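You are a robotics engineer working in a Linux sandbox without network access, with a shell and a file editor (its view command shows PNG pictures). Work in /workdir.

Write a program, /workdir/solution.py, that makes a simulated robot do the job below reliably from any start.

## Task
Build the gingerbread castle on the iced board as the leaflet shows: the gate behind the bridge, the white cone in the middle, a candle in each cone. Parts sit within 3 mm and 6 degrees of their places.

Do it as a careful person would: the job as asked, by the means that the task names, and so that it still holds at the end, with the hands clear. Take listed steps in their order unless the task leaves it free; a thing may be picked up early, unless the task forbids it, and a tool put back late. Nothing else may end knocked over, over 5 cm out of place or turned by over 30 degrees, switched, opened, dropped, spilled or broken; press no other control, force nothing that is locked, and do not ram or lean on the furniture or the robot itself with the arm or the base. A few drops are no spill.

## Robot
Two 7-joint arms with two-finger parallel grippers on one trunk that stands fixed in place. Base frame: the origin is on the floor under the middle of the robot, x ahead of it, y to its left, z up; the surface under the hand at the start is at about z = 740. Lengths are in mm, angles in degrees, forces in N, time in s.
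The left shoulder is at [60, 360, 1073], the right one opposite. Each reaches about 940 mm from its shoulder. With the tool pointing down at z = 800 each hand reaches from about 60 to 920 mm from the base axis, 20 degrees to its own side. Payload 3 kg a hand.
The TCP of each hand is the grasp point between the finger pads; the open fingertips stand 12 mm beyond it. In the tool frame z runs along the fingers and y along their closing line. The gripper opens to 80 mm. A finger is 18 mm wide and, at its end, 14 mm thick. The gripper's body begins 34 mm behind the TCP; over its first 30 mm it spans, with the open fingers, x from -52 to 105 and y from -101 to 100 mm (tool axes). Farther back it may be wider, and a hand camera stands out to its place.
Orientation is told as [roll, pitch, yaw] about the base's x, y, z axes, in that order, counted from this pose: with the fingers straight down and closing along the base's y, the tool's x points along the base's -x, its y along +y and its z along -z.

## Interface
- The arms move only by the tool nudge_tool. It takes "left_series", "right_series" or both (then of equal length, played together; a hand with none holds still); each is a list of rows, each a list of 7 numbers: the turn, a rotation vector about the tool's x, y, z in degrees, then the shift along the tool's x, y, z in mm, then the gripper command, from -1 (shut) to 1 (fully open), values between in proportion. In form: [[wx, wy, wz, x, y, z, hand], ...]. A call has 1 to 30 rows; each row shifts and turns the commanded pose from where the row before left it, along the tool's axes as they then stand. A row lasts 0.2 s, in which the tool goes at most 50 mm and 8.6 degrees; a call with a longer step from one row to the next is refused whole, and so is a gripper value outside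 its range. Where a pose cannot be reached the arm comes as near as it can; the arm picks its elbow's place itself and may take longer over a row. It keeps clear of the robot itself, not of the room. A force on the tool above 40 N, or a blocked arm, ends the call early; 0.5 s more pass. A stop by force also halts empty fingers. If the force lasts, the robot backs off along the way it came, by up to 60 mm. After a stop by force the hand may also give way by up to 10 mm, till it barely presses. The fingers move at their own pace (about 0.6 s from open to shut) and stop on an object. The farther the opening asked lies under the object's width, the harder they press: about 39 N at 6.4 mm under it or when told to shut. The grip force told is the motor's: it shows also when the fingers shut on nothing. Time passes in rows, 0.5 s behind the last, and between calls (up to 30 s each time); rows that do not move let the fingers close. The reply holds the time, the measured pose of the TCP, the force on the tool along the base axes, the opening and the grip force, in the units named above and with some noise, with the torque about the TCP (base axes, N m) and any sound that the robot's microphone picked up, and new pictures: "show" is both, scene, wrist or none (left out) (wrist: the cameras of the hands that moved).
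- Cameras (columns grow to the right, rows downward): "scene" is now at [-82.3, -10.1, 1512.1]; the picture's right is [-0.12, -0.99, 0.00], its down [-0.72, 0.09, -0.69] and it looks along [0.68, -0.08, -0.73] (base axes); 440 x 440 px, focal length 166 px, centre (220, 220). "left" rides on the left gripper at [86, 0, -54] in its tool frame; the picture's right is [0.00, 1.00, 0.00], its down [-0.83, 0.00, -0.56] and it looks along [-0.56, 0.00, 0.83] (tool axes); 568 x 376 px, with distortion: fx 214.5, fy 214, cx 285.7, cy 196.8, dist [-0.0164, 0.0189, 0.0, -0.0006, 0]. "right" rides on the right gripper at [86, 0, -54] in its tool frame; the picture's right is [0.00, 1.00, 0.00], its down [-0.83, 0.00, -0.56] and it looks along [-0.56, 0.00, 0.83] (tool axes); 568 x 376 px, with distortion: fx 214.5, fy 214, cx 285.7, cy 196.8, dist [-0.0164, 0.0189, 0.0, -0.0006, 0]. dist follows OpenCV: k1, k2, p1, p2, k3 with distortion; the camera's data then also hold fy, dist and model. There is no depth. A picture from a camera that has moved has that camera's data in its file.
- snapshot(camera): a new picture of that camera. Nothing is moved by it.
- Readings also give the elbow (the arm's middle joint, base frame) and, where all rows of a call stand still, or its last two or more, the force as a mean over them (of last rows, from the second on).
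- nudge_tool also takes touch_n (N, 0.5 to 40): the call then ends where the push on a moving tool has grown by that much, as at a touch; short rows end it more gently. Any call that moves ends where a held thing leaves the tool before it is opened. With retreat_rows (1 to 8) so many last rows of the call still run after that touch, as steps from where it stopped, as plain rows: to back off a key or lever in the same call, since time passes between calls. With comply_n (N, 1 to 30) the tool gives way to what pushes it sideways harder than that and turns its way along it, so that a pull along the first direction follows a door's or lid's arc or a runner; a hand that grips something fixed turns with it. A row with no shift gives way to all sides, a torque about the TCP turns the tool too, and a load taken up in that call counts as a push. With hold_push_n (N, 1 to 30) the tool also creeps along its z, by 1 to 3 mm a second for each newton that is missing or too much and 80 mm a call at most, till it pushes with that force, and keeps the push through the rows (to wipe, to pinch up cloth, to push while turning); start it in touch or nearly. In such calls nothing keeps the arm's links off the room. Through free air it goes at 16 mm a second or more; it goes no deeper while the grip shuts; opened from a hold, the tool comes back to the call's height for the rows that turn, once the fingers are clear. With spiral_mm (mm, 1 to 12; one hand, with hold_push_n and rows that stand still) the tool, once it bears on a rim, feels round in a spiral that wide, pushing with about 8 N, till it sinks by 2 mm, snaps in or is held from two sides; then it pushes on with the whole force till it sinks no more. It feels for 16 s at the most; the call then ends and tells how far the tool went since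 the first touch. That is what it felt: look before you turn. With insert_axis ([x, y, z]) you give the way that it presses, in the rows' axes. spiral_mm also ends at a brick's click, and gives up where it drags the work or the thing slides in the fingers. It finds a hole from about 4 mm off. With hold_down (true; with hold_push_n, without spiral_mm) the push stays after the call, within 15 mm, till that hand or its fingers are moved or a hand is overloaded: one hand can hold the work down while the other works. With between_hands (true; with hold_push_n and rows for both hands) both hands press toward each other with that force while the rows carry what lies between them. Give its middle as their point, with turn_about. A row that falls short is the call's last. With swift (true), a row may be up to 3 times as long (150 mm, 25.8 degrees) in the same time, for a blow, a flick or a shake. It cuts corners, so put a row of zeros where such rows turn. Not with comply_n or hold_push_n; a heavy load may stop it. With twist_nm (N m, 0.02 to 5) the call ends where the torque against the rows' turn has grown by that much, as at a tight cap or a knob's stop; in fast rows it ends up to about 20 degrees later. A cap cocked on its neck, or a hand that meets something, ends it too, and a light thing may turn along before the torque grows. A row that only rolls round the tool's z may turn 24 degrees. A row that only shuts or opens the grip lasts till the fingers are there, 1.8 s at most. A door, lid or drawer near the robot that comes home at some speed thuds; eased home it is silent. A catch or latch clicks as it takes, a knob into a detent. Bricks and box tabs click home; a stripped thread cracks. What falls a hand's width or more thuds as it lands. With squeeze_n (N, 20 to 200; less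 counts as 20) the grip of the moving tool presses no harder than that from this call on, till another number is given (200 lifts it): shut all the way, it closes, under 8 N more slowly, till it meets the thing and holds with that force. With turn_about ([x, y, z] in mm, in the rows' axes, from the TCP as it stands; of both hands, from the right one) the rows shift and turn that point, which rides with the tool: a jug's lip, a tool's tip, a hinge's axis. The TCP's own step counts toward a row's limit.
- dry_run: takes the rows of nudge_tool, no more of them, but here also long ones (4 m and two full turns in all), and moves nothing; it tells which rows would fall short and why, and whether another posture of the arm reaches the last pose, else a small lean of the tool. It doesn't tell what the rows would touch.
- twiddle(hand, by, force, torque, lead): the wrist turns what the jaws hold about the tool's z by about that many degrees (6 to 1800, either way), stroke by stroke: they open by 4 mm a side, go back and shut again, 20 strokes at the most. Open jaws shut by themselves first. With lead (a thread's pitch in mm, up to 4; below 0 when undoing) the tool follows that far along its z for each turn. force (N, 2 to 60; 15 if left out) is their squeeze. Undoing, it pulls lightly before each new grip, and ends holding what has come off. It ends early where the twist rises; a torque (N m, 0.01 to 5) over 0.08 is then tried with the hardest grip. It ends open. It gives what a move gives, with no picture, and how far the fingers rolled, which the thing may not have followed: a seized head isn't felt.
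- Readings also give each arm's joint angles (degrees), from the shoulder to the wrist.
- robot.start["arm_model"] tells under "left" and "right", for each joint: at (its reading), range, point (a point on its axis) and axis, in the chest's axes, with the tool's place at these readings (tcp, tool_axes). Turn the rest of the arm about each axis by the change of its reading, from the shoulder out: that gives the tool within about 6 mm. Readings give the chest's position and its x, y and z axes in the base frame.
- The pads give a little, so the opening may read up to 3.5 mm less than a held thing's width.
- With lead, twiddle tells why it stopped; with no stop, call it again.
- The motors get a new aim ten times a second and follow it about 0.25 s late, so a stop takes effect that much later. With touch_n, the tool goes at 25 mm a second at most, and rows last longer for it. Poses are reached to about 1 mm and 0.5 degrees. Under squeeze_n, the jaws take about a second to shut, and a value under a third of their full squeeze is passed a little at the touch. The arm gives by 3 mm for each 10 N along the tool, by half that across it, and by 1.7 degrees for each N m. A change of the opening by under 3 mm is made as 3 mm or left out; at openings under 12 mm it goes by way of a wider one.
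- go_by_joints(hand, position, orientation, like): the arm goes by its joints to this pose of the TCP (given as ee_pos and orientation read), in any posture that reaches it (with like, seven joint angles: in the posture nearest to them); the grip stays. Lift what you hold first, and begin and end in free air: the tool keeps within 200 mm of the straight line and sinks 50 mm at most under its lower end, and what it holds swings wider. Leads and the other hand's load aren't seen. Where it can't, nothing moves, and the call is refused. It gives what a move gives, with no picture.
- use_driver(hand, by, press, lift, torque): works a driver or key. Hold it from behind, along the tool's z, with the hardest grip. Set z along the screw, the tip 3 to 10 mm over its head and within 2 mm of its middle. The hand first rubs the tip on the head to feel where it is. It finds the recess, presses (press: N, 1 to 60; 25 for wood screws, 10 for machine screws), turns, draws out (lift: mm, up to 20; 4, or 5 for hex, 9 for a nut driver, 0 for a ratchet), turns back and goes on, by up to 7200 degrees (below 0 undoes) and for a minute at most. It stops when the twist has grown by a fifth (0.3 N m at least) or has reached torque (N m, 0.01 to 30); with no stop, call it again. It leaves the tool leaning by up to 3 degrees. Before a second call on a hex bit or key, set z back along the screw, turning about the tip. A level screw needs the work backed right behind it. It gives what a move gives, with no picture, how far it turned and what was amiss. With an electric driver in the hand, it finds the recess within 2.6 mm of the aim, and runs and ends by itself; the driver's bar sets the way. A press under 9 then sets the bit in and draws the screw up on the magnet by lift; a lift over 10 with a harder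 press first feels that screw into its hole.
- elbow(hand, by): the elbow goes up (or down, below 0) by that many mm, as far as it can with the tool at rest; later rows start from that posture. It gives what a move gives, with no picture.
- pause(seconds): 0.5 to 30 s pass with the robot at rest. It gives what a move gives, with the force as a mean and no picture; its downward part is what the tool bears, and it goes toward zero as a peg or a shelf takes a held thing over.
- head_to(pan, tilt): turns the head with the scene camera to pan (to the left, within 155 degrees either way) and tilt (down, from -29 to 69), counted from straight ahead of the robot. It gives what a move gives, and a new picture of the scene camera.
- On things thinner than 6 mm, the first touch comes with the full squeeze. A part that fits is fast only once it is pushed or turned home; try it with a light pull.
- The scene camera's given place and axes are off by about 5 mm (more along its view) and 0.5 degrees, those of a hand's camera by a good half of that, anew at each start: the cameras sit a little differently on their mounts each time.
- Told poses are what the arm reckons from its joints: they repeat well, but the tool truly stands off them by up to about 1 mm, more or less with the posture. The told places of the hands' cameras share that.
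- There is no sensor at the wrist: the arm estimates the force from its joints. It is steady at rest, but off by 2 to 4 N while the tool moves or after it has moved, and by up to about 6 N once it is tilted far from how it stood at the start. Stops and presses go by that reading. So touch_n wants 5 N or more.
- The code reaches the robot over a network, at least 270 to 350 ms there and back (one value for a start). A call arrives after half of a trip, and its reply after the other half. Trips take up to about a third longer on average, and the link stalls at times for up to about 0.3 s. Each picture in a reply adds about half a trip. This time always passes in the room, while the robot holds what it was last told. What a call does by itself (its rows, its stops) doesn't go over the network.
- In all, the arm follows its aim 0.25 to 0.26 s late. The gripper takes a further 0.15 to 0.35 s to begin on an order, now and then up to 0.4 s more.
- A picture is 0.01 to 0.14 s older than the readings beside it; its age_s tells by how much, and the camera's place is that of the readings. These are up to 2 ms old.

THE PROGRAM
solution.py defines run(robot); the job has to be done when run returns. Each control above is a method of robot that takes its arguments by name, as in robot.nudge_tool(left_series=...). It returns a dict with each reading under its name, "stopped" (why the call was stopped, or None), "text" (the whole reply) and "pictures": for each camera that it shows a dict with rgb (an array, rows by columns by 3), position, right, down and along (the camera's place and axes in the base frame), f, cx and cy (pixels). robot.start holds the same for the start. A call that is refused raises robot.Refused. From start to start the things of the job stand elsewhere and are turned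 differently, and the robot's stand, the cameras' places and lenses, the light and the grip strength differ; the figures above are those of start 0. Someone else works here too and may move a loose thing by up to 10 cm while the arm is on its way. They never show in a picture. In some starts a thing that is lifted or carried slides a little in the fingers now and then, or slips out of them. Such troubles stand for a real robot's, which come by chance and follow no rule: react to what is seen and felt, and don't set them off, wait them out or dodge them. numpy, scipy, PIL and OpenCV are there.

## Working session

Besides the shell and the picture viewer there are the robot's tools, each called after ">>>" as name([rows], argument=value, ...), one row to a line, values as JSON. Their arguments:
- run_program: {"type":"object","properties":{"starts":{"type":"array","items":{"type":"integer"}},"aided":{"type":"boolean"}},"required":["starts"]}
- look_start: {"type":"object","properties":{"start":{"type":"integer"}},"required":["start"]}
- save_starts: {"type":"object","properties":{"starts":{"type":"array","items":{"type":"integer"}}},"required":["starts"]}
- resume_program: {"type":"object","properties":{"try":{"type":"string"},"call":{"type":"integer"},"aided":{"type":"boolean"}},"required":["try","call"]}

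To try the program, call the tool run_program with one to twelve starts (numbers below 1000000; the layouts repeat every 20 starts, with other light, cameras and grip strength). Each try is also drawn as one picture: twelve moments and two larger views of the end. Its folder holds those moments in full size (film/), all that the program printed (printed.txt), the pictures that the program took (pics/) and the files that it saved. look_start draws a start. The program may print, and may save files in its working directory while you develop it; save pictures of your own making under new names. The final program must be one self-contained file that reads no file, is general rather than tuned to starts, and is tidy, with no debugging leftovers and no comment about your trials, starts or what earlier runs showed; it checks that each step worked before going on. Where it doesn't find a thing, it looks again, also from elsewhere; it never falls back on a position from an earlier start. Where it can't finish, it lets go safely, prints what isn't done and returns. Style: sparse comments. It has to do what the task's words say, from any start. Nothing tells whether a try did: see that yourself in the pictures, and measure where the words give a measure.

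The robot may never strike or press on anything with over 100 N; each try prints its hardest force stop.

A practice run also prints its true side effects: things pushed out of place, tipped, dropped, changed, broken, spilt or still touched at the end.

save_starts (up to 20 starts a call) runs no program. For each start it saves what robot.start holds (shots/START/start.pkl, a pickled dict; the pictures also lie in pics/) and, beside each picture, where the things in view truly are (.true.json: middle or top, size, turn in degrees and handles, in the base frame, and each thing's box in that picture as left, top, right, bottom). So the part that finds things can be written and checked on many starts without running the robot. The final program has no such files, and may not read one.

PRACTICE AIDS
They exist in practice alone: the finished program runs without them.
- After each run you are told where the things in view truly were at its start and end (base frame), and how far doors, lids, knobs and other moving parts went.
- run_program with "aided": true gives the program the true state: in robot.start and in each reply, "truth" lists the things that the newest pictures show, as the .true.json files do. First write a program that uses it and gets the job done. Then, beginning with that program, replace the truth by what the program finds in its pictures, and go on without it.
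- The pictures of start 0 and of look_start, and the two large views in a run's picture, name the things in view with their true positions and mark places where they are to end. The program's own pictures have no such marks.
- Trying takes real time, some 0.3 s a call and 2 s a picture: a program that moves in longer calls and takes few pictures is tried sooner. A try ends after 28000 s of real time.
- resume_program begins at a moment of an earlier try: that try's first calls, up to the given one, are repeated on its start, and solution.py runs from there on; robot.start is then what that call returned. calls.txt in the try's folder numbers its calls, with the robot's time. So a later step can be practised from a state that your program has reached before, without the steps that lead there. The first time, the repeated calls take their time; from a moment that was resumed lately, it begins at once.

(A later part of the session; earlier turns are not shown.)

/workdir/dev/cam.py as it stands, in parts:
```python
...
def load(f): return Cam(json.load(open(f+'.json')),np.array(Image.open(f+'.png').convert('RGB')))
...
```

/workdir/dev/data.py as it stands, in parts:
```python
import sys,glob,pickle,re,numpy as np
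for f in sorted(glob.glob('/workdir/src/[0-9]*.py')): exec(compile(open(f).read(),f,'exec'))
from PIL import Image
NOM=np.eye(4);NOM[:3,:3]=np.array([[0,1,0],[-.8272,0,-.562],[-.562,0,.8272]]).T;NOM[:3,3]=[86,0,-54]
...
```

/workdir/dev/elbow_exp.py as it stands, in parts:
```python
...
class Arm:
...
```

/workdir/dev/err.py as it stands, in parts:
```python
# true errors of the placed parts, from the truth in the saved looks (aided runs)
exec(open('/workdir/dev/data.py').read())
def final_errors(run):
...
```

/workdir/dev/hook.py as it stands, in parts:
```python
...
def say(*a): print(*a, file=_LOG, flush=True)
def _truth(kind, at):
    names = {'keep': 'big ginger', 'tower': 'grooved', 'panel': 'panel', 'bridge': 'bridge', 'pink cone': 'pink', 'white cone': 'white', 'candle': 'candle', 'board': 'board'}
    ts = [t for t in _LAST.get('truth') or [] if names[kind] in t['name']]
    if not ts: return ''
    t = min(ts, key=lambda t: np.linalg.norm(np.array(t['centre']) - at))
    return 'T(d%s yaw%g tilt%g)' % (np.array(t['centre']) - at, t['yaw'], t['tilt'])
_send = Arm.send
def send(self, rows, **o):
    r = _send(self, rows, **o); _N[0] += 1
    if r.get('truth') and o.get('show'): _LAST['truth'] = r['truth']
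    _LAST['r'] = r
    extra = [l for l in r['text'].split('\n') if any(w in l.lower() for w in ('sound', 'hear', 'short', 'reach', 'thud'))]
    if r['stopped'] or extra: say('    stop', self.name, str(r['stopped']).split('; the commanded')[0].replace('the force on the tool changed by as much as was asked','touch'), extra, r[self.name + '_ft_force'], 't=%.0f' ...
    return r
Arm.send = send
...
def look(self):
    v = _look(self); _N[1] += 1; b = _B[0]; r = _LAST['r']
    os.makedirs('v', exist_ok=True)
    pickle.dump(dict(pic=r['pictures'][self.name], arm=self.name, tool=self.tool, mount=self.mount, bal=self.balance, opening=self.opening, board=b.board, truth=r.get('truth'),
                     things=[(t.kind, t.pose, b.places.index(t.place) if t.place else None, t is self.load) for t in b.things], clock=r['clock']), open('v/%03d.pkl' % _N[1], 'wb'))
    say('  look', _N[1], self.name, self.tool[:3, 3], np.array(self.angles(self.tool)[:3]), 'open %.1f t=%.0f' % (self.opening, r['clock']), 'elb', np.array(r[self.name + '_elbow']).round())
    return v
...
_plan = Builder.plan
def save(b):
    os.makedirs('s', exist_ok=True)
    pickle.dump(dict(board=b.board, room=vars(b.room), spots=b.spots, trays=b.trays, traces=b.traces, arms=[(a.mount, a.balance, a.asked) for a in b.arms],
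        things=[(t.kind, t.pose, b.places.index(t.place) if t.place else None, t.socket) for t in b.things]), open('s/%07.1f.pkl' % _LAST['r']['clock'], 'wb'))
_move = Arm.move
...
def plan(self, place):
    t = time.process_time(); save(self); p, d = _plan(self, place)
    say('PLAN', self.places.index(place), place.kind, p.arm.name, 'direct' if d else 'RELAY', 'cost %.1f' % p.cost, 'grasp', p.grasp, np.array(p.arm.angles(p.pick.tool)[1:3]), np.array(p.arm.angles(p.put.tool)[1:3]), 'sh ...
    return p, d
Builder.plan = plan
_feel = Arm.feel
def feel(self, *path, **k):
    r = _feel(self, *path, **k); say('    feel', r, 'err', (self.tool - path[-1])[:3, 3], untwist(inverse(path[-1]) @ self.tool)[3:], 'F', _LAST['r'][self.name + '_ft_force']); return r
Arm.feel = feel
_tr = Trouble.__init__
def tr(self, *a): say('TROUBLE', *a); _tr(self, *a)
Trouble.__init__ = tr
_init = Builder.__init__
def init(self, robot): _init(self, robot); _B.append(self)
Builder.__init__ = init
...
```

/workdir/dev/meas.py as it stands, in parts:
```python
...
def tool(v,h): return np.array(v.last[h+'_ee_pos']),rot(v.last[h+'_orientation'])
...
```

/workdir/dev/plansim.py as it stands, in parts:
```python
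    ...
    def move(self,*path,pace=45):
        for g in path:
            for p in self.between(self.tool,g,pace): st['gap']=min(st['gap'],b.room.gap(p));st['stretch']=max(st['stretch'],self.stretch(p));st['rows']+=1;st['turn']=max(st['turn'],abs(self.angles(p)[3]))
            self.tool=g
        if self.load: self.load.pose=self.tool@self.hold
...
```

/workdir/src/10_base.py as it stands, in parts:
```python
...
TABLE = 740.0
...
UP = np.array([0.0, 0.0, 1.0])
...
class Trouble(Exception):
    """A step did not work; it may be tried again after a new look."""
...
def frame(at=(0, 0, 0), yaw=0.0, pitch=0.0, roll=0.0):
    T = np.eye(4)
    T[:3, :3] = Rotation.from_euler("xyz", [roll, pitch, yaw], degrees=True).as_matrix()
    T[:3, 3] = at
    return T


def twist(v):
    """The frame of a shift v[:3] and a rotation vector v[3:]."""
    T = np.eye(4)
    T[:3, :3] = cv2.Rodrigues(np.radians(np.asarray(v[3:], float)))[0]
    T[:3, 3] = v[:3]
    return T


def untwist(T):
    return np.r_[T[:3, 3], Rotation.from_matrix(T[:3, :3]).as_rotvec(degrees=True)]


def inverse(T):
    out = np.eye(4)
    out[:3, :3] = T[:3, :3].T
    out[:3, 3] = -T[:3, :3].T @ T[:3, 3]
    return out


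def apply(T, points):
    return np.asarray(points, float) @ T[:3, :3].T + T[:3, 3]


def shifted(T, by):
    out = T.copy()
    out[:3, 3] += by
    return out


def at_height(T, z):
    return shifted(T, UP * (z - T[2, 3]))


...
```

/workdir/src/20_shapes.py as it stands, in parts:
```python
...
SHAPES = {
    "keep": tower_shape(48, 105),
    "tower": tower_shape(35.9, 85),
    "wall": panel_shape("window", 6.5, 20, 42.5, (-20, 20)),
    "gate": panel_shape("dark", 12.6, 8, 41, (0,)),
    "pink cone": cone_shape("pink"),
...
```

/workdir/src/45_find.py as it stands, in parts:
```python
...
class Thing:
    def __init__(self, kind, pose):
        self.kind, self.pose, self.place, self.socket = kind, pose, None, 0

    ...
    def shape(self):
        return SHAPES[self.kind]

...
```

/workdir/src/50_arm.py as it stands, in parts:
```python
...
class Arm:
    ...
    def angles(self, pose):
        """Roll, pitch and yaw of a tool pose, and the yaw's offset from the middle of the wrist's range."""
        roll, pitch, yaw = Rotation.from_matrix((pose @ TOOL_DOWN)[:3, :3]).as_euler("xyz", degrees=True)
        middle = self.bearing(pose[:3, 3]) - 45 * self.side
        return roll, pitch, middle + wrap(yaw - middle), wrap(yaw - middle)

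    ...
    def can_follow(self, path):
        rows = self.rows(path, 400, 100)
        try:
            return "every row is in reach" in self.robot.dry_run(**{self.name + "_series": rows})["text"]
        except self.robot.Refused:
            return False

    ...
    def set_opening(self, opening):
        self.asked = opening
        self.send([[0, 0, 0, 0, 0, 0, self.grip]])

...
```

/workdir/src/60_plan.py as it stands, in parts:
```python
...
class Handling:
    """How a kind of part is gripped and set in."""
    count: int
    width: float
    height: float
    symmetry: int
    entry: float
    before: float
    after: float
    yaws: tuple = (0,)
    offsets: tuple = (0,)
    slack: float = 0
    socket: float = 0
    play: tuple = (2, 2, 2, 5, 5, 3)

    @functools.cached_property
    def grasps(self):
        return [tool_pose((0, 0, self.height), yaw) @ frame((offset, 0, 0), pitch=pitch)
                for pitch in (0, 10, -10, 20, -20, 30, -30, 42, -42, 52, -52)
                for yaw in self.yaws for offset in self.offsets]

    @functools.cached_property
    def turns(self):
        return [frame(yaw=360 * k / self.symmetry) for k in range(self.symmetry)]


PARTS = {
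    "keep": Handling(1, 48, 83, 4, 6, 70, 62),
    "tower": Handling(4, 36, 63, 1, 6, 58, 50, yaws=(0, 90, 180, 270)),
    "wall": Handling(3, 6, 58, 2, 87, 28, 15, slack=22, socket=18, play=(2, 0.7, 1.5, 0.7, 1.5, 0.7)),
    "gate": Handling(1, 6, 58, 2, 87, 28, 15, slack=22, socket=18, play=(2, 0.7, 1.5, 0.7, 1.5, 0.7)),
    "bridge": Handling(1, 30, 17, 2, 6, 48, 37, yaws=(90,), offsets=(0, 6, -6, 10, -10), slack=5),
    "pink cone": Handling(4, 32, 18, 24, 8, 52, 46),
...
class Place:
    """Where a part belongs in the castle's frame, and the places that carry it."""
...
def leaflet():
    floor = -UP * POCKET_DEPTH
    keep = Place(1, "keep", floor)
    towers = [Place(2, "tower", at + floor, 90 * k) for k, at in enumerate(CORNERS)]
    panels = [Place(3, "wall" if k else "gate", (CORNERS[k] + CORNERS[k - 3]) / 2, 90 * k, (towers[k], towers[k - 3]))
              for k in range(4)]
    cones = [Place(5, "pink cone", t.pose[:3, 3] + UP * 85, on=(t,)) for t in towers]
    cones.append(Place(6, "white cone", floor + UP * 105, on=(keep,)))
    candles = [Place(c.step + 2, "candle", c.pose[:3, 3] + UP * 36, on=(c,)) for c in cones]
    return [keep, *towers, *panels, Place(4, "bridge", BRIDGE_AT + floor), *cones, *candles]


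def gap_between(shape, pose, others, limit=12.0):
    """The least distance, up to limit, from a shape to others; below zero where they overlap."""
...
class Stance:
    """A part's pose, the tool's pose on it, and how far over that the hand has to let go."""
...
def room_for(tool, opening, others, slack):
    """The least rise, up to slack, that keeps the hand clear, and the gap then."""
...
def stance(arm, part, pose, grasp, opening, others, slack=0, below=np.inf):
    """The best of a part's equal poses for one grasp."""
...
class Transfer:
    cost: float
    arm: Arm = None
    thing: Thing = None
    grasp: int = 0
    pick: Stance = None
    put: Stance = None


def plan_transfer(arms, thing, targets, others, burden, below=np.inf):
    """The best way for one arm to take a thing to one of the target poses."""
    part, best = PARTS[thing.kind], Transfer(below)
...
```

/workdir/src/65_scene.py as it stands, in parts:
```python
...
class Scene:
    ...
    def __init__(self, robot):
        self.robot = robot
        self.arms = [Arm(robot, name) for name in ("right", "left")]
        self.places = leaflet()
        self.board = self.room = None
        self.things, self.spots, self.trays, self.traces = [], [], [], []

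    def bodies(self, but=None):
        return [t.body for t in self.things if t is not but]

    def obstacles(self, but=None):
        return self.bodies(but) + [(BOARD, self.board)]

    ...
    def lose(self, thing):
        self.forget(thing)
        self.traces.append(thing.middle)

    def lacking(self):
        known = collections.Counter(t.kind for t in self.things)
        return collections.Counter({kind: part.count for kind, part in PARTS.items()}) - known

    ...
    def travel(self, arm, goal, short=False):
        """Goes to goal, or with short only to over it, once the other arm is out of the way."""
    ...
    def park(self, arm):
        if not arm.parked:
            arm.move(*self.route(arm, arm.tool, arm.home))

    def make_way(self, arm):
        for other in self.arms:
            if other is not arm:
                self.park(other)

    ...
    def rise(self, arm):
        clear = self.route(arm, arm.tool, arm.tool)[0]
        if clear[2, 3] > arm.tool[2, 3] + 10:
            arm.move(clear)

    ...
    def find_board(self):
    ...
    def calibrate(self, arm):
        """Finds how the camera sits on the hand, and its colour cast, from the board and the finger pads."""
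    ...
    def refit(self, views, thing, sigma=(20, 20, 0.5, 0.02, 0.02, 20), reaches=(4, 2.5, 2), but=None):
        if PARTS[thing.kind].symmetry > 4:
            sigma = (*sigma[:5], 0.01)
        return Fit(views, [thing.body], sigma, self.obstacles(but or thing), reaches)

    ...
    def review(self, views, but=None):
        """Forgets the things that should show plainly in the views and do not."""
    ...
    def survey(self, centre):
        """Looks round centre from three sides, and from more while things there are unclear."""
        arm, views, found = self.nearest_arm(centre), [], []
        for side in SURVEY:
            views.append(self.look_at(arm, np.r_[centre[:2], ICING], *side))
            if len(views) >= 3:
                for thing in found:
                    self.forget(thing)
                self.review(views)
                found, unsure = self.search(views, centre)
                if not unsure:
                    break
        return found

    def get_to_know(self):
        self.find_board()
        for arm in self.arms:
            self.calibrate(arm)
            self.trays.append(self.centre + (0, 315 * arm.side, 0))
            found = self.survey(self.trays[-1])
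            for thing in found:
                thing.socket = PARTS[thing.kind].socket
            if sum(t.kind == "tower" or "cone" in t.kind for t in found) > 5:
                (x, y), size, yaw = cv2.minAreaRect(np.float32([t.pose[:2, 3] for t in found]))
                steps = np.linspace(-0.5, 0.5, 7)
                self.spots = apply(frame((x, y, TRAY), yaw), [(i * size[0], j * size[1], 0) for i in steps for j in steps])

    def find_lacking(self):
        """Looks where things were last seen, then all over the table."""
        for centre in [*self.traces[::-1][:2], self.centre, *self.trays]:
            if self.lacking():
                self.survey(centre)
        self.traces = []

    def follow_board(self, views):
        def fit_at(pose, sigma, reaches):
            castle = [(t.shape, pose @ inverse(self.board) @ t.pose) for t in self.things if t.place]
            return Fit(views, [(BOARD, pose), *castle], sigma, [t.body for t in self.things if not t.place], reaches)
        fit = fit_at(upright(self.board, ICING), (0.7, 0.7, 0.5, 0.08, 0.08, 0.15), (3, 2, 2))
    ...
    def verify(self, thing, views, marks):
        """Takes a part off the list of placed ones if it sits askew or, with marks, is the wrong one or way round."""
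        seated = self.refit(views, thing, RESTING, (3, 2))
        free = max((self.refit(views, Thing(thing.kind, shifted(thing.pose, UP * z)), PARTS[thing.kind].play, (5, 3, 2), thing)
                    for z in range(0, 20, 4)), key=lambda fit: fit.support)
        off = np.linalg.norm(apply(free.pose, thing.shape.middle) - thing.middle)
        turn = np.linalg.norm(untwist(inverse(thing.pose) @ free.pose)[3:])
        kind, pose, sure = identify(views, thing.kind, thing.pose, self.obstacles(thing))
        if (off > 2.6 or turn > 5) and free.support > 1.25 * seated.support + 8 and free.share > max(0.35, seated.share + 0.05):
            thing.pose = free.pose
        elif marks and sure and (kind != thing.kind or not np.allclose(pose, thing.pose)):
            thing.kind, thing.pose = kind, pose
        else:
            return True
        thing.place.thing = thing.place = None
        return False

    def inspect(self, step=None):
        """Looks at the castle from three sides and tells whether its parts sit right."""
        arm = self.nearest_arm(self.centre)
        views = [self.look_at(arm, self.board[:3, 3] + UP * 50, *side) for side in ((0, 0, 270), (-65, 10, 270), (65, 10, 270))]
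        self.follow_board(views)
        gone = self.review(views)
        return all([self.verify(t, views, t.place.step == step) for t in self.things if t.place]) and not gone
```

```bash
cd /workdir && cat > src/70_build.py <<'EOF'


# ---------------------------------------------------------------- the job

HELD = (0.5, 0.4, 0.4, 0.4, 0.6, 0.5)
SLID = (1.5, 0.4, 3, 0.4, 4, 0.5)
NUDGES = [(0, 0), (0, 0), (0, 1.2), (0, -1.2), (1.2, 0), (-1.2, 0), (1.3, 1.3), (-1.3, -1.3), (1.3, -1.3), (-1.3, 1.3)]


class Builder(Scene):
    def __init__(self, robot):
        super().__init__(robot)
        self.failures = collections.Counter()
        self.job, self.unchecked = None, []

    def burden(self, arm, thing, grasp):
        return 3 * self.failures[arm, thing.kind, grasp] + 0.5 * arm.parked

    def rests(self, thing, near):
        """Free poses on the trays where a part can be left, the nearest first."""
        part = PARTS[thing.kind]
        if part.socket:
            poses, room = [pose for kind, pose in self.sockets if PARTS[kind].socket == part.socket], 3
        else:
            yaws = [0] if part.symmetry > 4 else range(0, 360 // part.symmetry, 45)
            poses, room = [frame(spot, yaw) for spot in self.spots for yaw in yaws], 25
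        poses.sort(key=lambda pose: np.linalg.norm((pose - near)[:3, 3]))
        return (pose for pose in poses if gap_between(thing.shape, pose, self.bodies(thing), room) >= room)

    def plan_direct(self, things, target):
        best = Transfer(np.inf)
        for thing in things:
            plan = plan_transfer(self.arms, thing, [target], self.obstacles(thing), self.burden, best.cost)
            best = plan if plan.arm else best
        return best

    def plan_relay(self, things, target, onward):
        """A transfer to a free spot of a tray; with onward, one from where the part can be taken to target."""
        best = Transfer(np.inf)
        for thing in things:
            others = self.obstacles(thing)
            for rest in itertools.islice(self.rests(thing, target), 96):
                more = 0.0
                if onward:
                    more = plan_transfer(self.arms, Thing(thing.kind, rest), [target], others, self.burden, best.cost).cost
                first = plan_transfer(self.arms, thing, [rest], others, self.burden, best.cost - more) if more < best.cost else best
                if first.cost + more < best.cost:
                    best = dataclasses.replace(first, cost=first.cost + more)
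                if best.cost < 6:
                    return best
        return best

    def plan(self, place):
        """A transfer that the arm can follow: to the place, or to a tray where that has to come first."""
        target = self.board @ place.pose
        things = self.in_the_way(place)[:1] or [t for t in self.loose if t.kind == place.kind]
        if not things:
            raise Trouble(f"no {place.kind} was found")
        fitting = things[0].kind == place.kind
        for _ in range(12):
            plan = self.plan_direct(things if fitting else [], target)
            plan.place = place
            if plan.cost > (100 if PARTS[place.kind].socket else 30):
                relay = self.plan_relay(things, target, fitting)
                plan = relay if relay.cost + 15 < plan.cost else plan
            if not plan.arm:
                break
            self.make_way(plan.arm)
            ends = [[shifted(s.tool, UP * 130), s.tool, shifted(s.tool, UP * 130)] for s in (plan.pick, plan.put)]
            if plan.arm.can_follow(ends[0] + ends[1]):
                return plan
            self.failures[plan.arm, plan.thing.kind, plan.grasp] += 6
        raise Trouble(f"there is no way to bring a {place.kind} to its place")

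    def confirm(self, thing, view):
        near = self.refit([view], thing, (0.5, 0.5, 0.5, 0.02, 0.02, 0.7), (3, 2))
        wide = self.refit([view], thing, (3, 3, 0.6, 0.02, 0.02, 1.5), (8, 4, 2.5, 2))
        fit = wide if wide.share > near.share + 0.1 else near
        if fit.extent > 12:
            if fit.share < 0.25:
                self.lose(thing)
                raise Trouble(f"the {thing.kind} is not where it was")
            thing.pose = fit.pose

    def expect_all(self, view, but=None):
        for gone in self.review([view], but):
            raise Trouble(f"a {gone.kind} is not where it was")

    def pick(self, plan):
        arm, thing, part = plan.arm, plan.thing, PARTS[plan.thing.kind]
        thing.pose, grasp = plan.pick.pose, part.grasps[plan.grasp]
        self.rise(arm)
        arm.asked = part.before
        clear = max(thing.top + 32, *(t.top + 22 for t in self.loose))
        self.travel(arm, at_height(thing.pose @ grasp, clear))
        view = arm.look()
        self.confirm(thing, view)
        self.expect_all(view, thing)
        goal = thing.pose @ grasp
        if arm.feel(at_height(goal, clear - 10), goal, pace=5, force=8):
            arm.move(at_height(arm.tool, clear), pace=15)
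            self.lose(thing)
            raise Trouble(f"the hand met something on its way to the {thing.kind}")
        self.confirm(thing, arm.look())
        off = untwist(inverse(arm.tool) @ thing.pose @ grasp)
        if np.linalg.norm(off[:3]) > 4:
            raise Trouble(f"the {thing.kind} is not between the fingers")
        arm.set_opening(0)
        if abs(arm.opening - part.width + 1) > 3:
            arm.set_opening(part.before)
            self.lose(thing)
            raise Trouble(f"the {thing.kind} was not gripped")
        arm.load, arm.hold = thing, twist(off * (1, 0, 1, 0, 1, 0)) @ inverse(grasp)
        arm.move(shifted(arm.tool, UP * 20), pace=8)

    def follow_load(self, arm, view):
        """Finds how the load sits in the hand; it may have slid down between the fingers."""
        thing, about = arm.load, frame(arm.tool[:3, 3], arm.angles(arm.tool)[2])

        def fit_at(drop, sigma, reaches):
            return Fit([view], [(thing.shape, shifted(thing.pose, -UP * drop))], sigma, self.obstacles(thing), reaches, about)
        fit = fit_at(0, HELD, (3, 2))
        if fit.share < 0.75:
            slid = max((fit_at(drop, SLID, (6, 3, 2)) for drop in range(-6, 34, 3)), key=lambda fit: fit.share)
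            if slid.share > fit.share + 0.1:
                fit, thing.pose, arm.hold = slid, slid.pose, inverse(arm.tool) @ slid.pose
        if fit.share < 0.2:
            raise Trouble(f"the {thing.kind} is not seen in the hand")

    def align(self, arm, target, place, height):
        """Holds the load at about that height over its target, and gives the target as last seen."""
        on_board = inverse(self.board) @ target
        for _ in range(6):
            view = arm.look()
            self.follow_load(arm, view)
            if place:
                self.follow_board([view])
                target = self.board @ on_board
            off = untwist(inverse(target) @ arm.load.pose)
            beside = np.linalg.norm(off[:2])
            if abs(off[2] - height) < 8 and beside < 2 and np.linalg.norm(off[3:]) < 1.5:
                return target
            goal = shifted(target, UP * height) @ inverse(arm.hold)
            if beside > 20:
                self.travel(arm, goal, short=True)
                continue
            way = [at_height(goal, max(goal[2, 3], arm.tool[2, 3]))] * int(beside > 4)
            way += [shifted(goal, UP * 20)] * int(off[2] > height + 30)
            if way:
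                arm.move(*way, pace=25)
            if arm.feel(goal, pace=5, force=8):
                arm.move(shifted(arm.tool, UP * 20), pace=8)
        raise Trouble(f"the {arm.load.kind} does not come to rest over its place")

    def lower(self, arm, target, entry):
        """Lowers the load into its seat, as far as the hand has room, and tells whether it got there."""
        thing, part = arm.load, PARTS[arm.load.kind]
        seated = target @ inverse(arm.hold)
        short, gap = room_for(seated, part.after, self.obstacles(thing), part.slack)
        if gap < 1:
            raise Trouble(f"the hand has no room to set the {thing.kind} in")
        goal = shifted(seated, UP * (short or -1.5))
        if not arm.feel(shifted(seated, UP * (entry + 5)), pace=5, force=8):
            arm.move(shifted(seated, UP * (entry + 2.5)), pace=5)
            for force in part.pushes:
                last = shifted(goal, UP * max(0, arm.tool[2, 3] - goal[2, 3] - 1))
                arm.feel(last, goal, force=force, pace=2 if entry < 20 else 4)
                if (arm.tool - seated)[2, 3] < short + 2.5:
                    return True
        arm.move(at_height(arm.tool, max(seated[2, 3] + entry + 12, arm.tool[2, 3] + 8)), pace=8)
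        return False

    def put(self, arm, target, place=None):
        thing, part = arm.load, PARTS[arm.load.kind]
        entry = part.entry if place else part.socket
        self.travel(arm, shifted(target, UP * (entry + 14)) @ inverse(arm.hold), short=True)
        for _ in range(6):
            target = self.align(arm, target, place, entry + 12)
            nudge = NUDGES[self.failures[place or thing] % len(NUDGES)]
            self.failures[place or thing] += 1
            if self.lower(arm, target @ frame((*nudge, 0)), entry):
                break
        else:
            raise Trouble(f"the {thing.kind} does not go in")
        arm.load, thing.pose, thing.place = None, target, place
        if place:
            place.thing = thing
            self.unchecked.append(place)
        arm.set_opening(part.after)
        arm.move(shifted(arm.tool, UP * 12), at_height(arm.tool, max(thing.top + 32, arm.tool[2, 3] + 20)), pace=15)
        view = arm.look()
        if place:
            self.follow_board([view])
        self.expect_all(view)

    def set_aside(self, arm):
        """Leaves the load on a tray."""
        thing, part = arm.load, PARTS[arm.load.kind]
        best = Stance(np.inf)
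        for rest in itertools.islice(self.rests(thing, thing.pose), 200):
            other = stance(arm, part, rest, inverse(arm.hold), part.after, self.obstacles(thing), part.slack, best.cost)
            best = other if other.cost < best.cost else best
        if best.pose is None:
            raise Trouble(f"there is no room to set the {thing.kind} down")
        self.put(arm, best.pose)

    def free_hands(self, once_more):
        for arm in self.arms:
            thing, arm.load = arm.load, None
            if thing:
                arm.set_opening(0)
                if arm.opening < 2.5:
                    self.lose(thing)
                    continue
                arm.load, place = thing, self.job.place
                if once_more and place:
                    self.put(arm, self.board @ self.job.seat, place)
                else:
                    self.set_aside(arm)

    def in_the_way(self, place):
        return [t for t in self.loose if gap_between(SHAPES[place.kind], self.board @ place.pose, [t.body]) < 5]

    def next_place(self):
        def order(place):
            x, _, z = (self.board @ place.pose)[:3, 3]
            return place.step, round(z - self.board[2, 3], -1), not self.in_the_way(place), -x
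        return min((p for p in self.places if not p.thing), key=order, default=None)

    def work(self):
        """Sets the parts in, and looks the castle over after each step of the leaflet."""
        while (place := self.next_place()) or self.unchecked:
            if self.unchecked and (not place or place.step > self.unchecked[-1].step):
                self.inspect(self.unchecked)
                self.unchecked = []
            elif self.traces or self.lacking()[place.kind] and not any(t.kind == place.kind for t in self.loose):
                self.find_lacking()
            else:
                self.job = self.plan(place)
                self.job.seat = inverse(self.board) @ self.job.put.pose
                self.pick(self.job)
                self.put(self.job.arm, self.job.put.pose, self.job.place)
                self.job = None

    def build(self):
        for _ in range(16):
            try:
                self.get_to_know()
                self.free_hands(self.job is not None and self.job.setbacks < 2)
                return self.work()
            except Trouble as trouble:
                print(f"Setback: {trouble}.")
                if self.job:
                    self.job.setbacks += 1
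                    self.failures[self.job.arm, self.job.thing.kind, self.job.grasp] += 1

    def finish(self):
        """Leaves the hands empty and clear, and says what is not done."""
        with contextlib.suppress(Trouble):
            self.free_hands(False)
        for arm in self.arms if self.room else ():
            with contextlib.suppress(Trouble):
                if arm.load:
                    arm.feel(at_height(arm.tool, TABLE), pace=5, force=8)
                    part, arm.load = PARTS[arm.load.kind], None
                    arm.set_opening(part.after)
                self.park(arm)
        missing = collections.Counter(p.kind for p in self.places if not p.thing)
        if missing:
            print("Not done, not in place:", ", ".join(f"{n} x {kind}" for kind, n in missing.items()))
        else:
            print("The castle is built" + (", but its last parts are not checked." if self.unchecked else "."))


def run(robot):
    builder = Builder(robot)
    builder.build()
    builder.finish()
EOF
cat > dev/e5.py <<'EOF'
exec(open('/workdir/dev/data.py').read().split("from PIL")[0].split("\n")[0]); 
def sub(f,a,b):
    f='/workdir/src/'+f if '/' not in f else f
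    s=open(f).read();assert s.count(a)==1,(f,a,s.count(a));open(f,'w').write(s.replace(a,b))
sub('45_find.py','''self.kind, self.pose, self.place, self.socket = kind, pose, None, 0''','''self.kind, self.pose, self.place = kind, pose, None''')
sub('60_plan.py','''    play: tuple = (2, 2, 2, 5, 5, 3)
''','''    pushes: tuple = (6, 8)
    play: tuple = (2, 2, 2, 5, 5, 3)
''')
sub('60_plan.py','''offsets=(0, 6, -6, 10, -10), slack=5),''','''offsets=(0, 6, -6, 10, -10), pushes=(5,)),''')
sub('60_plan.py','''    cones.append(Place(6, "white cone", floor + UP * 105, on=(keep,)))
    candles = [Place(c.step + 2, "candle",''','''    cones.append(Place(5, "white cone", floor + UP * 105, on=(keep,)))
    candles = [Place(6, "candle",''')
sub('60_plan.py','''    put: Stance = None
''','''    put: Stance = None
    place: Place = None
    seat: np.ndarray = None
    setbacks: int = 0
''')
sub('65_scene.py','''        self.things, self.spots, self.trays, self.traces = [], [], [], []
''','''        self.things, self.spots, self.sockets, self.trays, self.traces = [], [], [], [], []

    @property
    def loose(self):
        return [t for t in self.things if not t.place]
''')
sub('65_scene.py','''        self.find_board()
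        for arm in self.arms:
            self.calibrate(arm)
            self.trays.append(self.centre + (0, 315 * arm.side, 0))
            found = self.survey(self.trays[-1])
            for thing in found:
                thing.socket = PARTS[thing.kind].socket
''','''        if not self.trays:
            self.find_board()
        for arm in self.arms[len(self.trays):]:
            self.calibrate(arm)
            tray = self.centre + (0, 315 * arm.side, 0)
            found = self.survey(tray)
            self.trays.append(tray)
            self.sockets += [(t.kind, t.pose) for t in found if PARTS[t.kind].socket]
''')
sub('65_scene.py','''        self.traces = []

    def follow''','''        self.traces = []
        if self.lacking():
            raise Trouble("not found: " + ", ".join(self.lacking()))

    def follow''')
sub('65_scene.py','''[t.body for t in self.things if not t.place], reaches)''','''[t.body for t in self.loose], reaches)''')
sub('65_scene.py','''        free = max((self.refit(views, Thing(thing.kind, shifted(thing.pose, UP * z)), PARTS[thing.kind].play, (5, 3, 2), thing)
                    for z in range(0, 20, 4)), key=lambda fit: fit.support)
''','''        guesses = [(shifted(thing.pose, UP * z), PARTS[thing.kind].play) for z in range(0, 20, 4)]
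        if thing.kind == "bridge":
            guesses += [(thing.pose @ frame((0, 1.5 * s, 3), roll=8 * s), (0.7, 0.7, 0.5, 1, 1, 1)) for s in (1, -1)]
        free = max((self.refit(views, Thing(thing.kind, pose), sigma, (5, 3, 2), thing) for pose, sigma in guesses),
                   key=lambda fit: fit.support)
''')
sub('65_scene.py','''    def inspect(self, step=None):
        """Looks at the castle from three sides and tells whether its parts sit right."""''','''    def inspect(self, new):
        """Looks at the castle from three sides for parts that are gone or sit wrong; the new places are checked closer."""''')
sub('65_scene.py','''        gone = self.review(views)
        return all([self.verify(t, views, t.place.step == step) for t in self.things if t.place]) and not gone''','''        self.review(views)
        for place in self.places[::-1]:
            if place.thing and not any(other.thing and place in other.on for other in self.places):
                self.verify(place.thing, views, place in new)''')
sub('65_scene.py','''        else:
            return True
        thing.place.thing = thing.place = None
        return False
''','''        else:
            return
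        print(f"Setback: a {thing.kind} does not sit right.")
        thing.place.thing = thing.place = None
''')
EOF
python3 dev/e5.py; cat dev/plansim.py; cat dev/err.py
```

```text
exec(open('/workdir/dev/data.py').read())
import json,time
def layout(s):
    T=[]
    for c in ('scene','left','right'): T+=json.load(open(f'/workdir/shots/{s}/pics/000_{c}.true.json'))['things']
    return truthof([(0,0,{'truth':T})])
ref=builder('009_start0',14).things;K0=frame(ref[9].pose[:3,3],-93);P0=[t for t in ref if t.kind=='wall']
def sim(s,mod=None):
    L=layout(s);b=mkbuilder(s);b.board=[P for k,P in L if k=='board'][0];K=[P for k,P in L if k=='keep'][0]
    pan=[(k,P) for k,P in L if k in('wall','gate')];pan0=[t.pose for t in ref if t.kind in('wall','gate')]
    R0=frame(np.mean([p[:3,3] for p in pan0],0),-95);R=frame(np.mean([p[:3,3] for k,p in pan],0),heading(pan[0][1][:,0]))
    b.things=[Thing(k,P) for k,P in pan]+[Thing(t.kind,(R@inverse(R0) if t.kind=='candle' else K@inverse(K0))@t.pose) for t in ref if t.kind not in('wall','gate')]
    found=[t for t in b.things if t.kind not in('wall','gate','candle')]
    (x,y),size,yaw=cv2.minAreaRect(np.float32([t.pose[:2,3] for t in found]));steps=np.linspace(-.5,.5,7)
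    b.spots=apply(frame((x,y,TRAY),yaw),[(i*size[0],j*size[1],0) for i in steps for j in steps])
    if mod: mod(b)
    st=dict(gap=99,stretch=0,rows=0,turn=0)
    def move(self,*path,pace=45):
        for g in path:
            for p in self.between(self.tool,g,pace): st['gap']=min(st['gap'],b.room.gap(p));st['stretch']=max(st['stretch'],self.stretch(p));st['rows']+=1;st['turn']=max(st['turn'],abs(self.angles(p)[3]))
            self.tool=g
        if self.load: self.load.pose=self.tool@self.hold
    Arm.move=move;Arm.can_follow=lambda *a:True;Arm.look=lambda s:None
    for arm in b.arms:
        for turn in (60,0,-60): b.look_at(arm,b.centre,turn,-5 if abs(turn)>20 else -15,240)
        for side in SURVEY: b.look_at(arm,b.centre+(0,315*arm.side,0),*side)
    out=[];t0=time.time()
    try:
      while place:=b.next_place():
        p,d=b.plan(place);a=p.arm;th=p.thing;th.pose=p.pick.pose
        b.travel(a,b.over(th,p.pick.tool));a.tool=p.pick.tool;a.load,a.hold=th,inverse(a.tool)@th.pose
        b.travel(a,shifted(p.put.tool,UP*(14+PARTS[th.kind].entry)));a.load=None;th.pose=p.put.pose;a.tool=b.over(th,p.put.tool)
        if d: th.place=place;place.thing=th
        out.append(('' if d else '*')+th.kind[0]+a.name[0].upper()+('%.0f'%p.cost if p.cost>3 else '')+('/%d'%(180-tilt(p.put.tool)+.5) if tilt(p.put.tool)<175 else ''))
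    except Trouble as e: out.append(str(e))
    print(s,' '.join(out),{k:int(v) for k,v in st.items()},'%.0fs'%(time.time()-t0))
if __name__=='__main__':
    for s in map(int,sys.argv[1:] or range(20)): sim(s)
# true errors of the placed parts, from the truth in the saved looks (aided runs)
exec(open('/workdir/dev/data.py').read())
def final_errors(run):
    fs=sorted(glob.glob(f'/workdir/runs/{run}/v/*.pkl'));pls=leaflet();got={};B=None
    for f in fs[::-1][:45]:
        T=pickle.load(open(f,'rb'))['truth'] or []
        for t in T:
            if KIND.get(t['name'])=='board' and B is None: B=frame([*t['centre'][:2],758],t['yaw'])@frame([0,22,0])
        if B is None: continue
        for t in T:
            k=KIND.get(t['name'])
            for j,p in enumerate(pls):
                if p.kind!=k or j in got: continue
                H={'keep':113,'tower':93,'wall':66,'gate':66,'bridge':16,'candle':56}.get(k,50)
                e=apply(inverse(B@p.pose),t['centre'])-(0,0,H/2);sym=PARTS[k].symmetry
                if np.linalg.norm(e)<25: got[j]=(e,0 if sym>4 else (t['yaw']-heading((B@p.pose)[:,0])+180/sym)%(360/sym)-180/sym,t['tilt'])
    return pls,got
if __name__=='__main__':
  for run in sorted(r.split('/')[-1] for a in sys.argv[1:] if a[0]!='-' for r in glob.glob(f'/workdir/runs/{a}*')):
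    pls,got=final_errors(run)
    if '-v' in sys.argv:
        print(run)
        for j in sorted(got): print('  ',j,pls[j].kind,got[j][0].round(1),'yaw %.0f tilt %g'%got[j][1:])
    else: print(run,' '.join('%s%s'%(p.kind[0].upper() if j in(0,5,9,14) else '',('%.1f'%np.linalg.norm(got[j][0])+('/%d'%max(abs(got[j][1]),got[j][2]) if max(abs(got[j][1]),got[j][2])>2.5 else '')) if j in got else '?') for j,p in enumerate(pls)))
```

```bash
cd /workdir && cat > dev/ed.py <<'EOF'
def sub(f,a,b):
    f='/workdir/src/'+f if '/' not in f else f
    s=open(f).read();assert s.count(a)==1,(f,a,s.count(a));open(f,'w').write(s.replace(a,b))
EOF
python3 - <<'EOF'
exec(open('/workdir/dev/ed.py').read())
sub('70_build.py','''        if not things:
            raise Trouble(f"no {place.kind} was found")
''','')
sub('70_build.py','''elif self.traces or self.lacking()[place.kind] and not any(t.kind == place.kind for t in self.loose):''','''elif self.lacking() - self.unfound or not any(t.kind == place.kind for t in self.loose):''')
sub('70_build.py','''return 3 * self.failures[arm, thing.kind, grasp] + 0.5''','''return 3 * max(0, self.failures[arm, thing.kind, grasp] - 1) + 0.5''')
sub('70_build.py','''        for _ in range(16):
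            try:''','''        setbacks = collections.Counter()
        while sum(setbacks.values()) < 30 and max(setbacks.values(), default=0) < 5:
            try:''')
sub('70_build.py','''                print(f"Setback: {trouble}.")
''','''                print(f"Setback: {trouble}.")
                setbacks[str(trouble), sum(p.thing is not None for p in self.places)] += 1
''')
sub('65_scene.py','''        self.traces = []
        if self.lacking():
            raise Trouble("not found: " + ", ".join(self.lacking()))
''','''        self.traces, self.unfound = [], self.lacking()
        if self.unfound:
            raise Trouble("not found: " + ", ".join(self.unfound))
''')
sub('65_scene.py','''        self.board = self.room = None
''','''        self.board = self.room = None
        self.unfound = collections.Counter()
''')
sub('/workdir/dev/plansim.py','''Arm.move=move;''','''Arm.move=move;Arm.straighten=lambda s:None;b.sockets=[(t.kind,t.pose) for t in b.things if PARTS[t.kind].socket];''')
sub('/workdir/dev/plansim.py','''p,d=b.plan(place);''','''p=b.plan(place);d=p.place is not None;''')
sub('/workdir/dev/plansim.py','''b.travel(a,b.over(th,p.pick.tool))''','''b.travel(a,at_height(p.pick.tool,th.top+32))''')
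sub('/workdir/dev/plansim.py','''a.tool=b.over(th,p.put.tool)''','''a.tool=at_height(p.put.tool,th.top+32)''')
EOF
nproc; (for g in "0 1 2 3 4" "5 6 7 8 9" "10 11 12 13 14" "15 16 17 18 19"; do OMP_NUM_THREADS=1 python3 dev/plansim.py $g & done; wait) 2>&1 | sort -n
```

```text
2
Still running in the background as job /tmp/bash_jobs.1000/82c866772e79 (pid 4414).
```

```bash
cd /workdir && python3 - <<'EOF'
exec(open('/workdir/dev/ed.py').read())
H='/workdir/dev/hook.py'
sub(H,'''b.places.index(t.place) if t.place else None, t.socket) for t in b.things]), open('s/''','''b.places.index(t.place) if t.place else None) for t in b.things], sockets=b.sockets), open('s/''')
sub(H,'''p, d = _plan(self, place)
''','''p = _plan(self, place); d = p.place
''')
sub(H,'''    return p, d
''','''    return p
''')
sub(H,'''r[self.name + '_ft_force'], 't=%.0f' % r['clock'])
    return r''','''r[self.name + '_ft_force'], 't=%.0f' % r['clock'], self.tool[:3, 3], 'open', self.opening)
    return r''')
sub(H,'''def send(self, rows, **o):
    r = _send(self, rows, **o); _N[0] += 1
''','''class _Spy:
    def __init__(s, r): s._r = r; s.n = 0
    def __getattr__(s, k):
        f = getattr(s._r, k)
        if k in ('start', 'Refused'): return f
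        def g(**a):
            s.n += 1; r = f(**a); _LAST['raw'] = r; return r
        return g
def send(self, rows, **o):
    try: r = _send(self, rows, **o); _N[0] += 1
    except Trouble:
        r = _LAST['raw']; say('    SLIP call', self.robot.n, self.tool[:3, 3], np.array(self.angles(self.tool)[:3]), 't=%.0f' % r['clock'], r['stopped'], [l for l in r['text'].split('\\n') if 'sound' in l.lower()]); raise
''')
sub(H,'''def init(self, robot): _init(self, robot); _B.append(self)''','''def init(self, robot): _init(self, _Spy(robot)); _B.append(self)''')
sub(H,'''def tr(self, *a): say('TROUBLE', *a); _tr(self, *a)''','''def tr(self, *a): say('TROUBLE', *a, 'call', _B[0].robot.n); _tr(self, *a)''')
sub(H,'''_tr = Trouble.__init__''','''_fl = Builder.follow_load
def fl(self, arm, view):
    h = arm.hold; _QUIET[0] += 1
    try: _fl(self, arm, view)
    finally: _QUIET[0] -= 1
    if h is not arm.hold: say('    SLID', arm.load.kind, untwist(inverse(h) @ arm.hold))
    Fit([view], [arm.load.body], HELD, self.obstacles(arm.load), (3, 2))
Builder.follow_load = fl
_vf = Builder.verify
def vf(self, thing, views, marks):
    P, pl = thing.pose, thing.place; _QUIET[0] += 1
    try: _vf(self, thing, views, marks)
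    finally: _QUIET[0] -= 1
    if not thing.place: say('  ASKEW', self.places.index(pl), thing.kind, untwist(inverse(P) @ thing.pose), _truth(thing.kind.replace('wall', 'panel').replace('gate', 'panel'), apply(P, thing.shape.middle)))
Builder.verify = vf
_tr = Trouble.__init__''')
EOF
cat /tmp/bash_jobs.1000/82c866772e79/stdout; ps aux | grep plansim | head
```

```text
2
agent     4551  0.0  0.0   4320  2680 ?        S    13:22   0:00 grep plansim
```

```bash
cd /workdir; cat /tmp/bash_jobs.1000/82c866772e79/stdout; grep -n "_Spy" dev/hook.py | head -3
```

```text
2
0 kL tR4 tL tL tL wR7 wR7 wR7 gR7 there is no way to bring a bridge to its place {'gap': 31, 'stretch': 689, 'rows': 682, 'turn': 150} 144s
1 kL tR tR tL tL wR7 wR7 wR7 gR7 there is no way to bring a bridge to its place {'gap': 21, 'stretch': 668, 'rows': 710, 'turn': 150} 204s
2 kL tL tR7/10 tL tL wR7 wR7 wR7 gR7 there is no way to bring a bridge to its place {'gap': 34, 'stretch': 686, 'rows': 694, 'turn': 150} 151s
3 kL tR tL tL tL wR7 wR7 gR7 wR7 there is no way to bring a bridge to its place {'gap': 30, 'stretch': 662, 'rows': 677, 'turn': 150} 141s
4 kL tR4/10 tL tL tL wR7 wR7 wR7 gR7 there is no way to bring a bridge to its place {'gap': 30, 'stretch': 675, 'rows': 679, 'turn': 150} 125s
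5 kL tR tL tL tL wR7 wR7 wR7 gR7 there is no way to bring a bridge to its place {'gap': 28, 'stretch': 682, 'rows': 681, 'turn': 150} 159s
6 kL tL tL tL tL wR7 wR7 wR8 gR7 there is no way to bring a bridge to its place {'gap': 30, 'stretch': 645, 'rows': 668, 'turn': 151} 155s
7 kL tL tR tL tL wR7 wR7 wR7 gR7 there is no way to bring a bridge to its place {'gap': 31, 'stretch': 656, 'rows': 691, 'turn': 151} 170s
8 kL tL tL tL tL wR7 wR7 wR7 gR7 there is no way to bring a bridge to its place {'gap': -2, 'stretch': 676, 'rows': 655, 'turn': 151} 192s
9 kL tL tL tL tL wR7 wR7 wR7 gR7 there is no way to bring a bridge to its place {'gap': 51, 'stretch': 679, 'rows': 659, 'turn': 151} 114s
10 kL tL3/10 tL tL tL wR7 wR7 wR7 gR7 there is no way to bring a bridge to its place {'gap': 57, 'stretch': 670, 'rows': 663, 'turn': 150} 138s
11 kL tL tR tL tL wR7 wR7 wR7 gR7 there is no way to bring a bridge to its place {'gap': 31, 'stretch': 671, 'rows': 696, 'turn': 151} 183s
12 kL tL tL tL tL wR7 wR7 wR7 gR7 there is no way to bring a bridge to its place {'gap': 49, 'stretch': 656, 'rows': 649, 'turn': 151} 139s
13 kL tL tL4/10 tL tL wR7 wR7 wR7 gR7 there is no way to bring a bridge to its place {'gap': 36, 'stretch': 678, 'rows': 657, 'turn': 150} 183s
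14 *kL kR tR tR11/10 *tL tR tL4/10 wR8 wR7 wR7 gR7 there is no way to bring a bridge to its place {'gap': 31, 'stretch': 695, 'rows': 796, 'turn': 149} 103s
15 kL tR5/10 tL20/20 tL tL wR7 wR7 wR7 gR7 there is no way to bring a bridge to its place {'gap': 31, 'stretch': 688, 'rows': 720, 'turn': 150} 132s
16 kL tL tL tL tL wL7 wR8 wR7 gR7 there is no way to bring a bridge to its place {'gap': 57, 'stretch': 675, 'rows': 654, 'turn': 145} 132s
17 kL8/10 tR20/20 tL17/20 tL9/10 tL wR14/10 wR7 wR10 gR7 there is no way to bring a bridge to its place {'gap': 21, 'stretch': 698, 'rows': 693, 'turn': 150} 101s
18 kL tR3 tL tL tL wR7 wR7 wR7 gR7 there is no way to bring a bridge to its place {'gap': 31, 'stretch': 688, 'rows': 678, 'turn': 150} 169s
19 kL tL tL tL tL wR8 wR9 wR8 gR7 there is no way to bring a bridge to its place {'gap': 31, 'stretch': 685, 'rows': 655, 'turn': 150} 158s
15:class _Spy:
104:def init(self, robot): _init(self, _Spy(robot)); _B.append(self)
```

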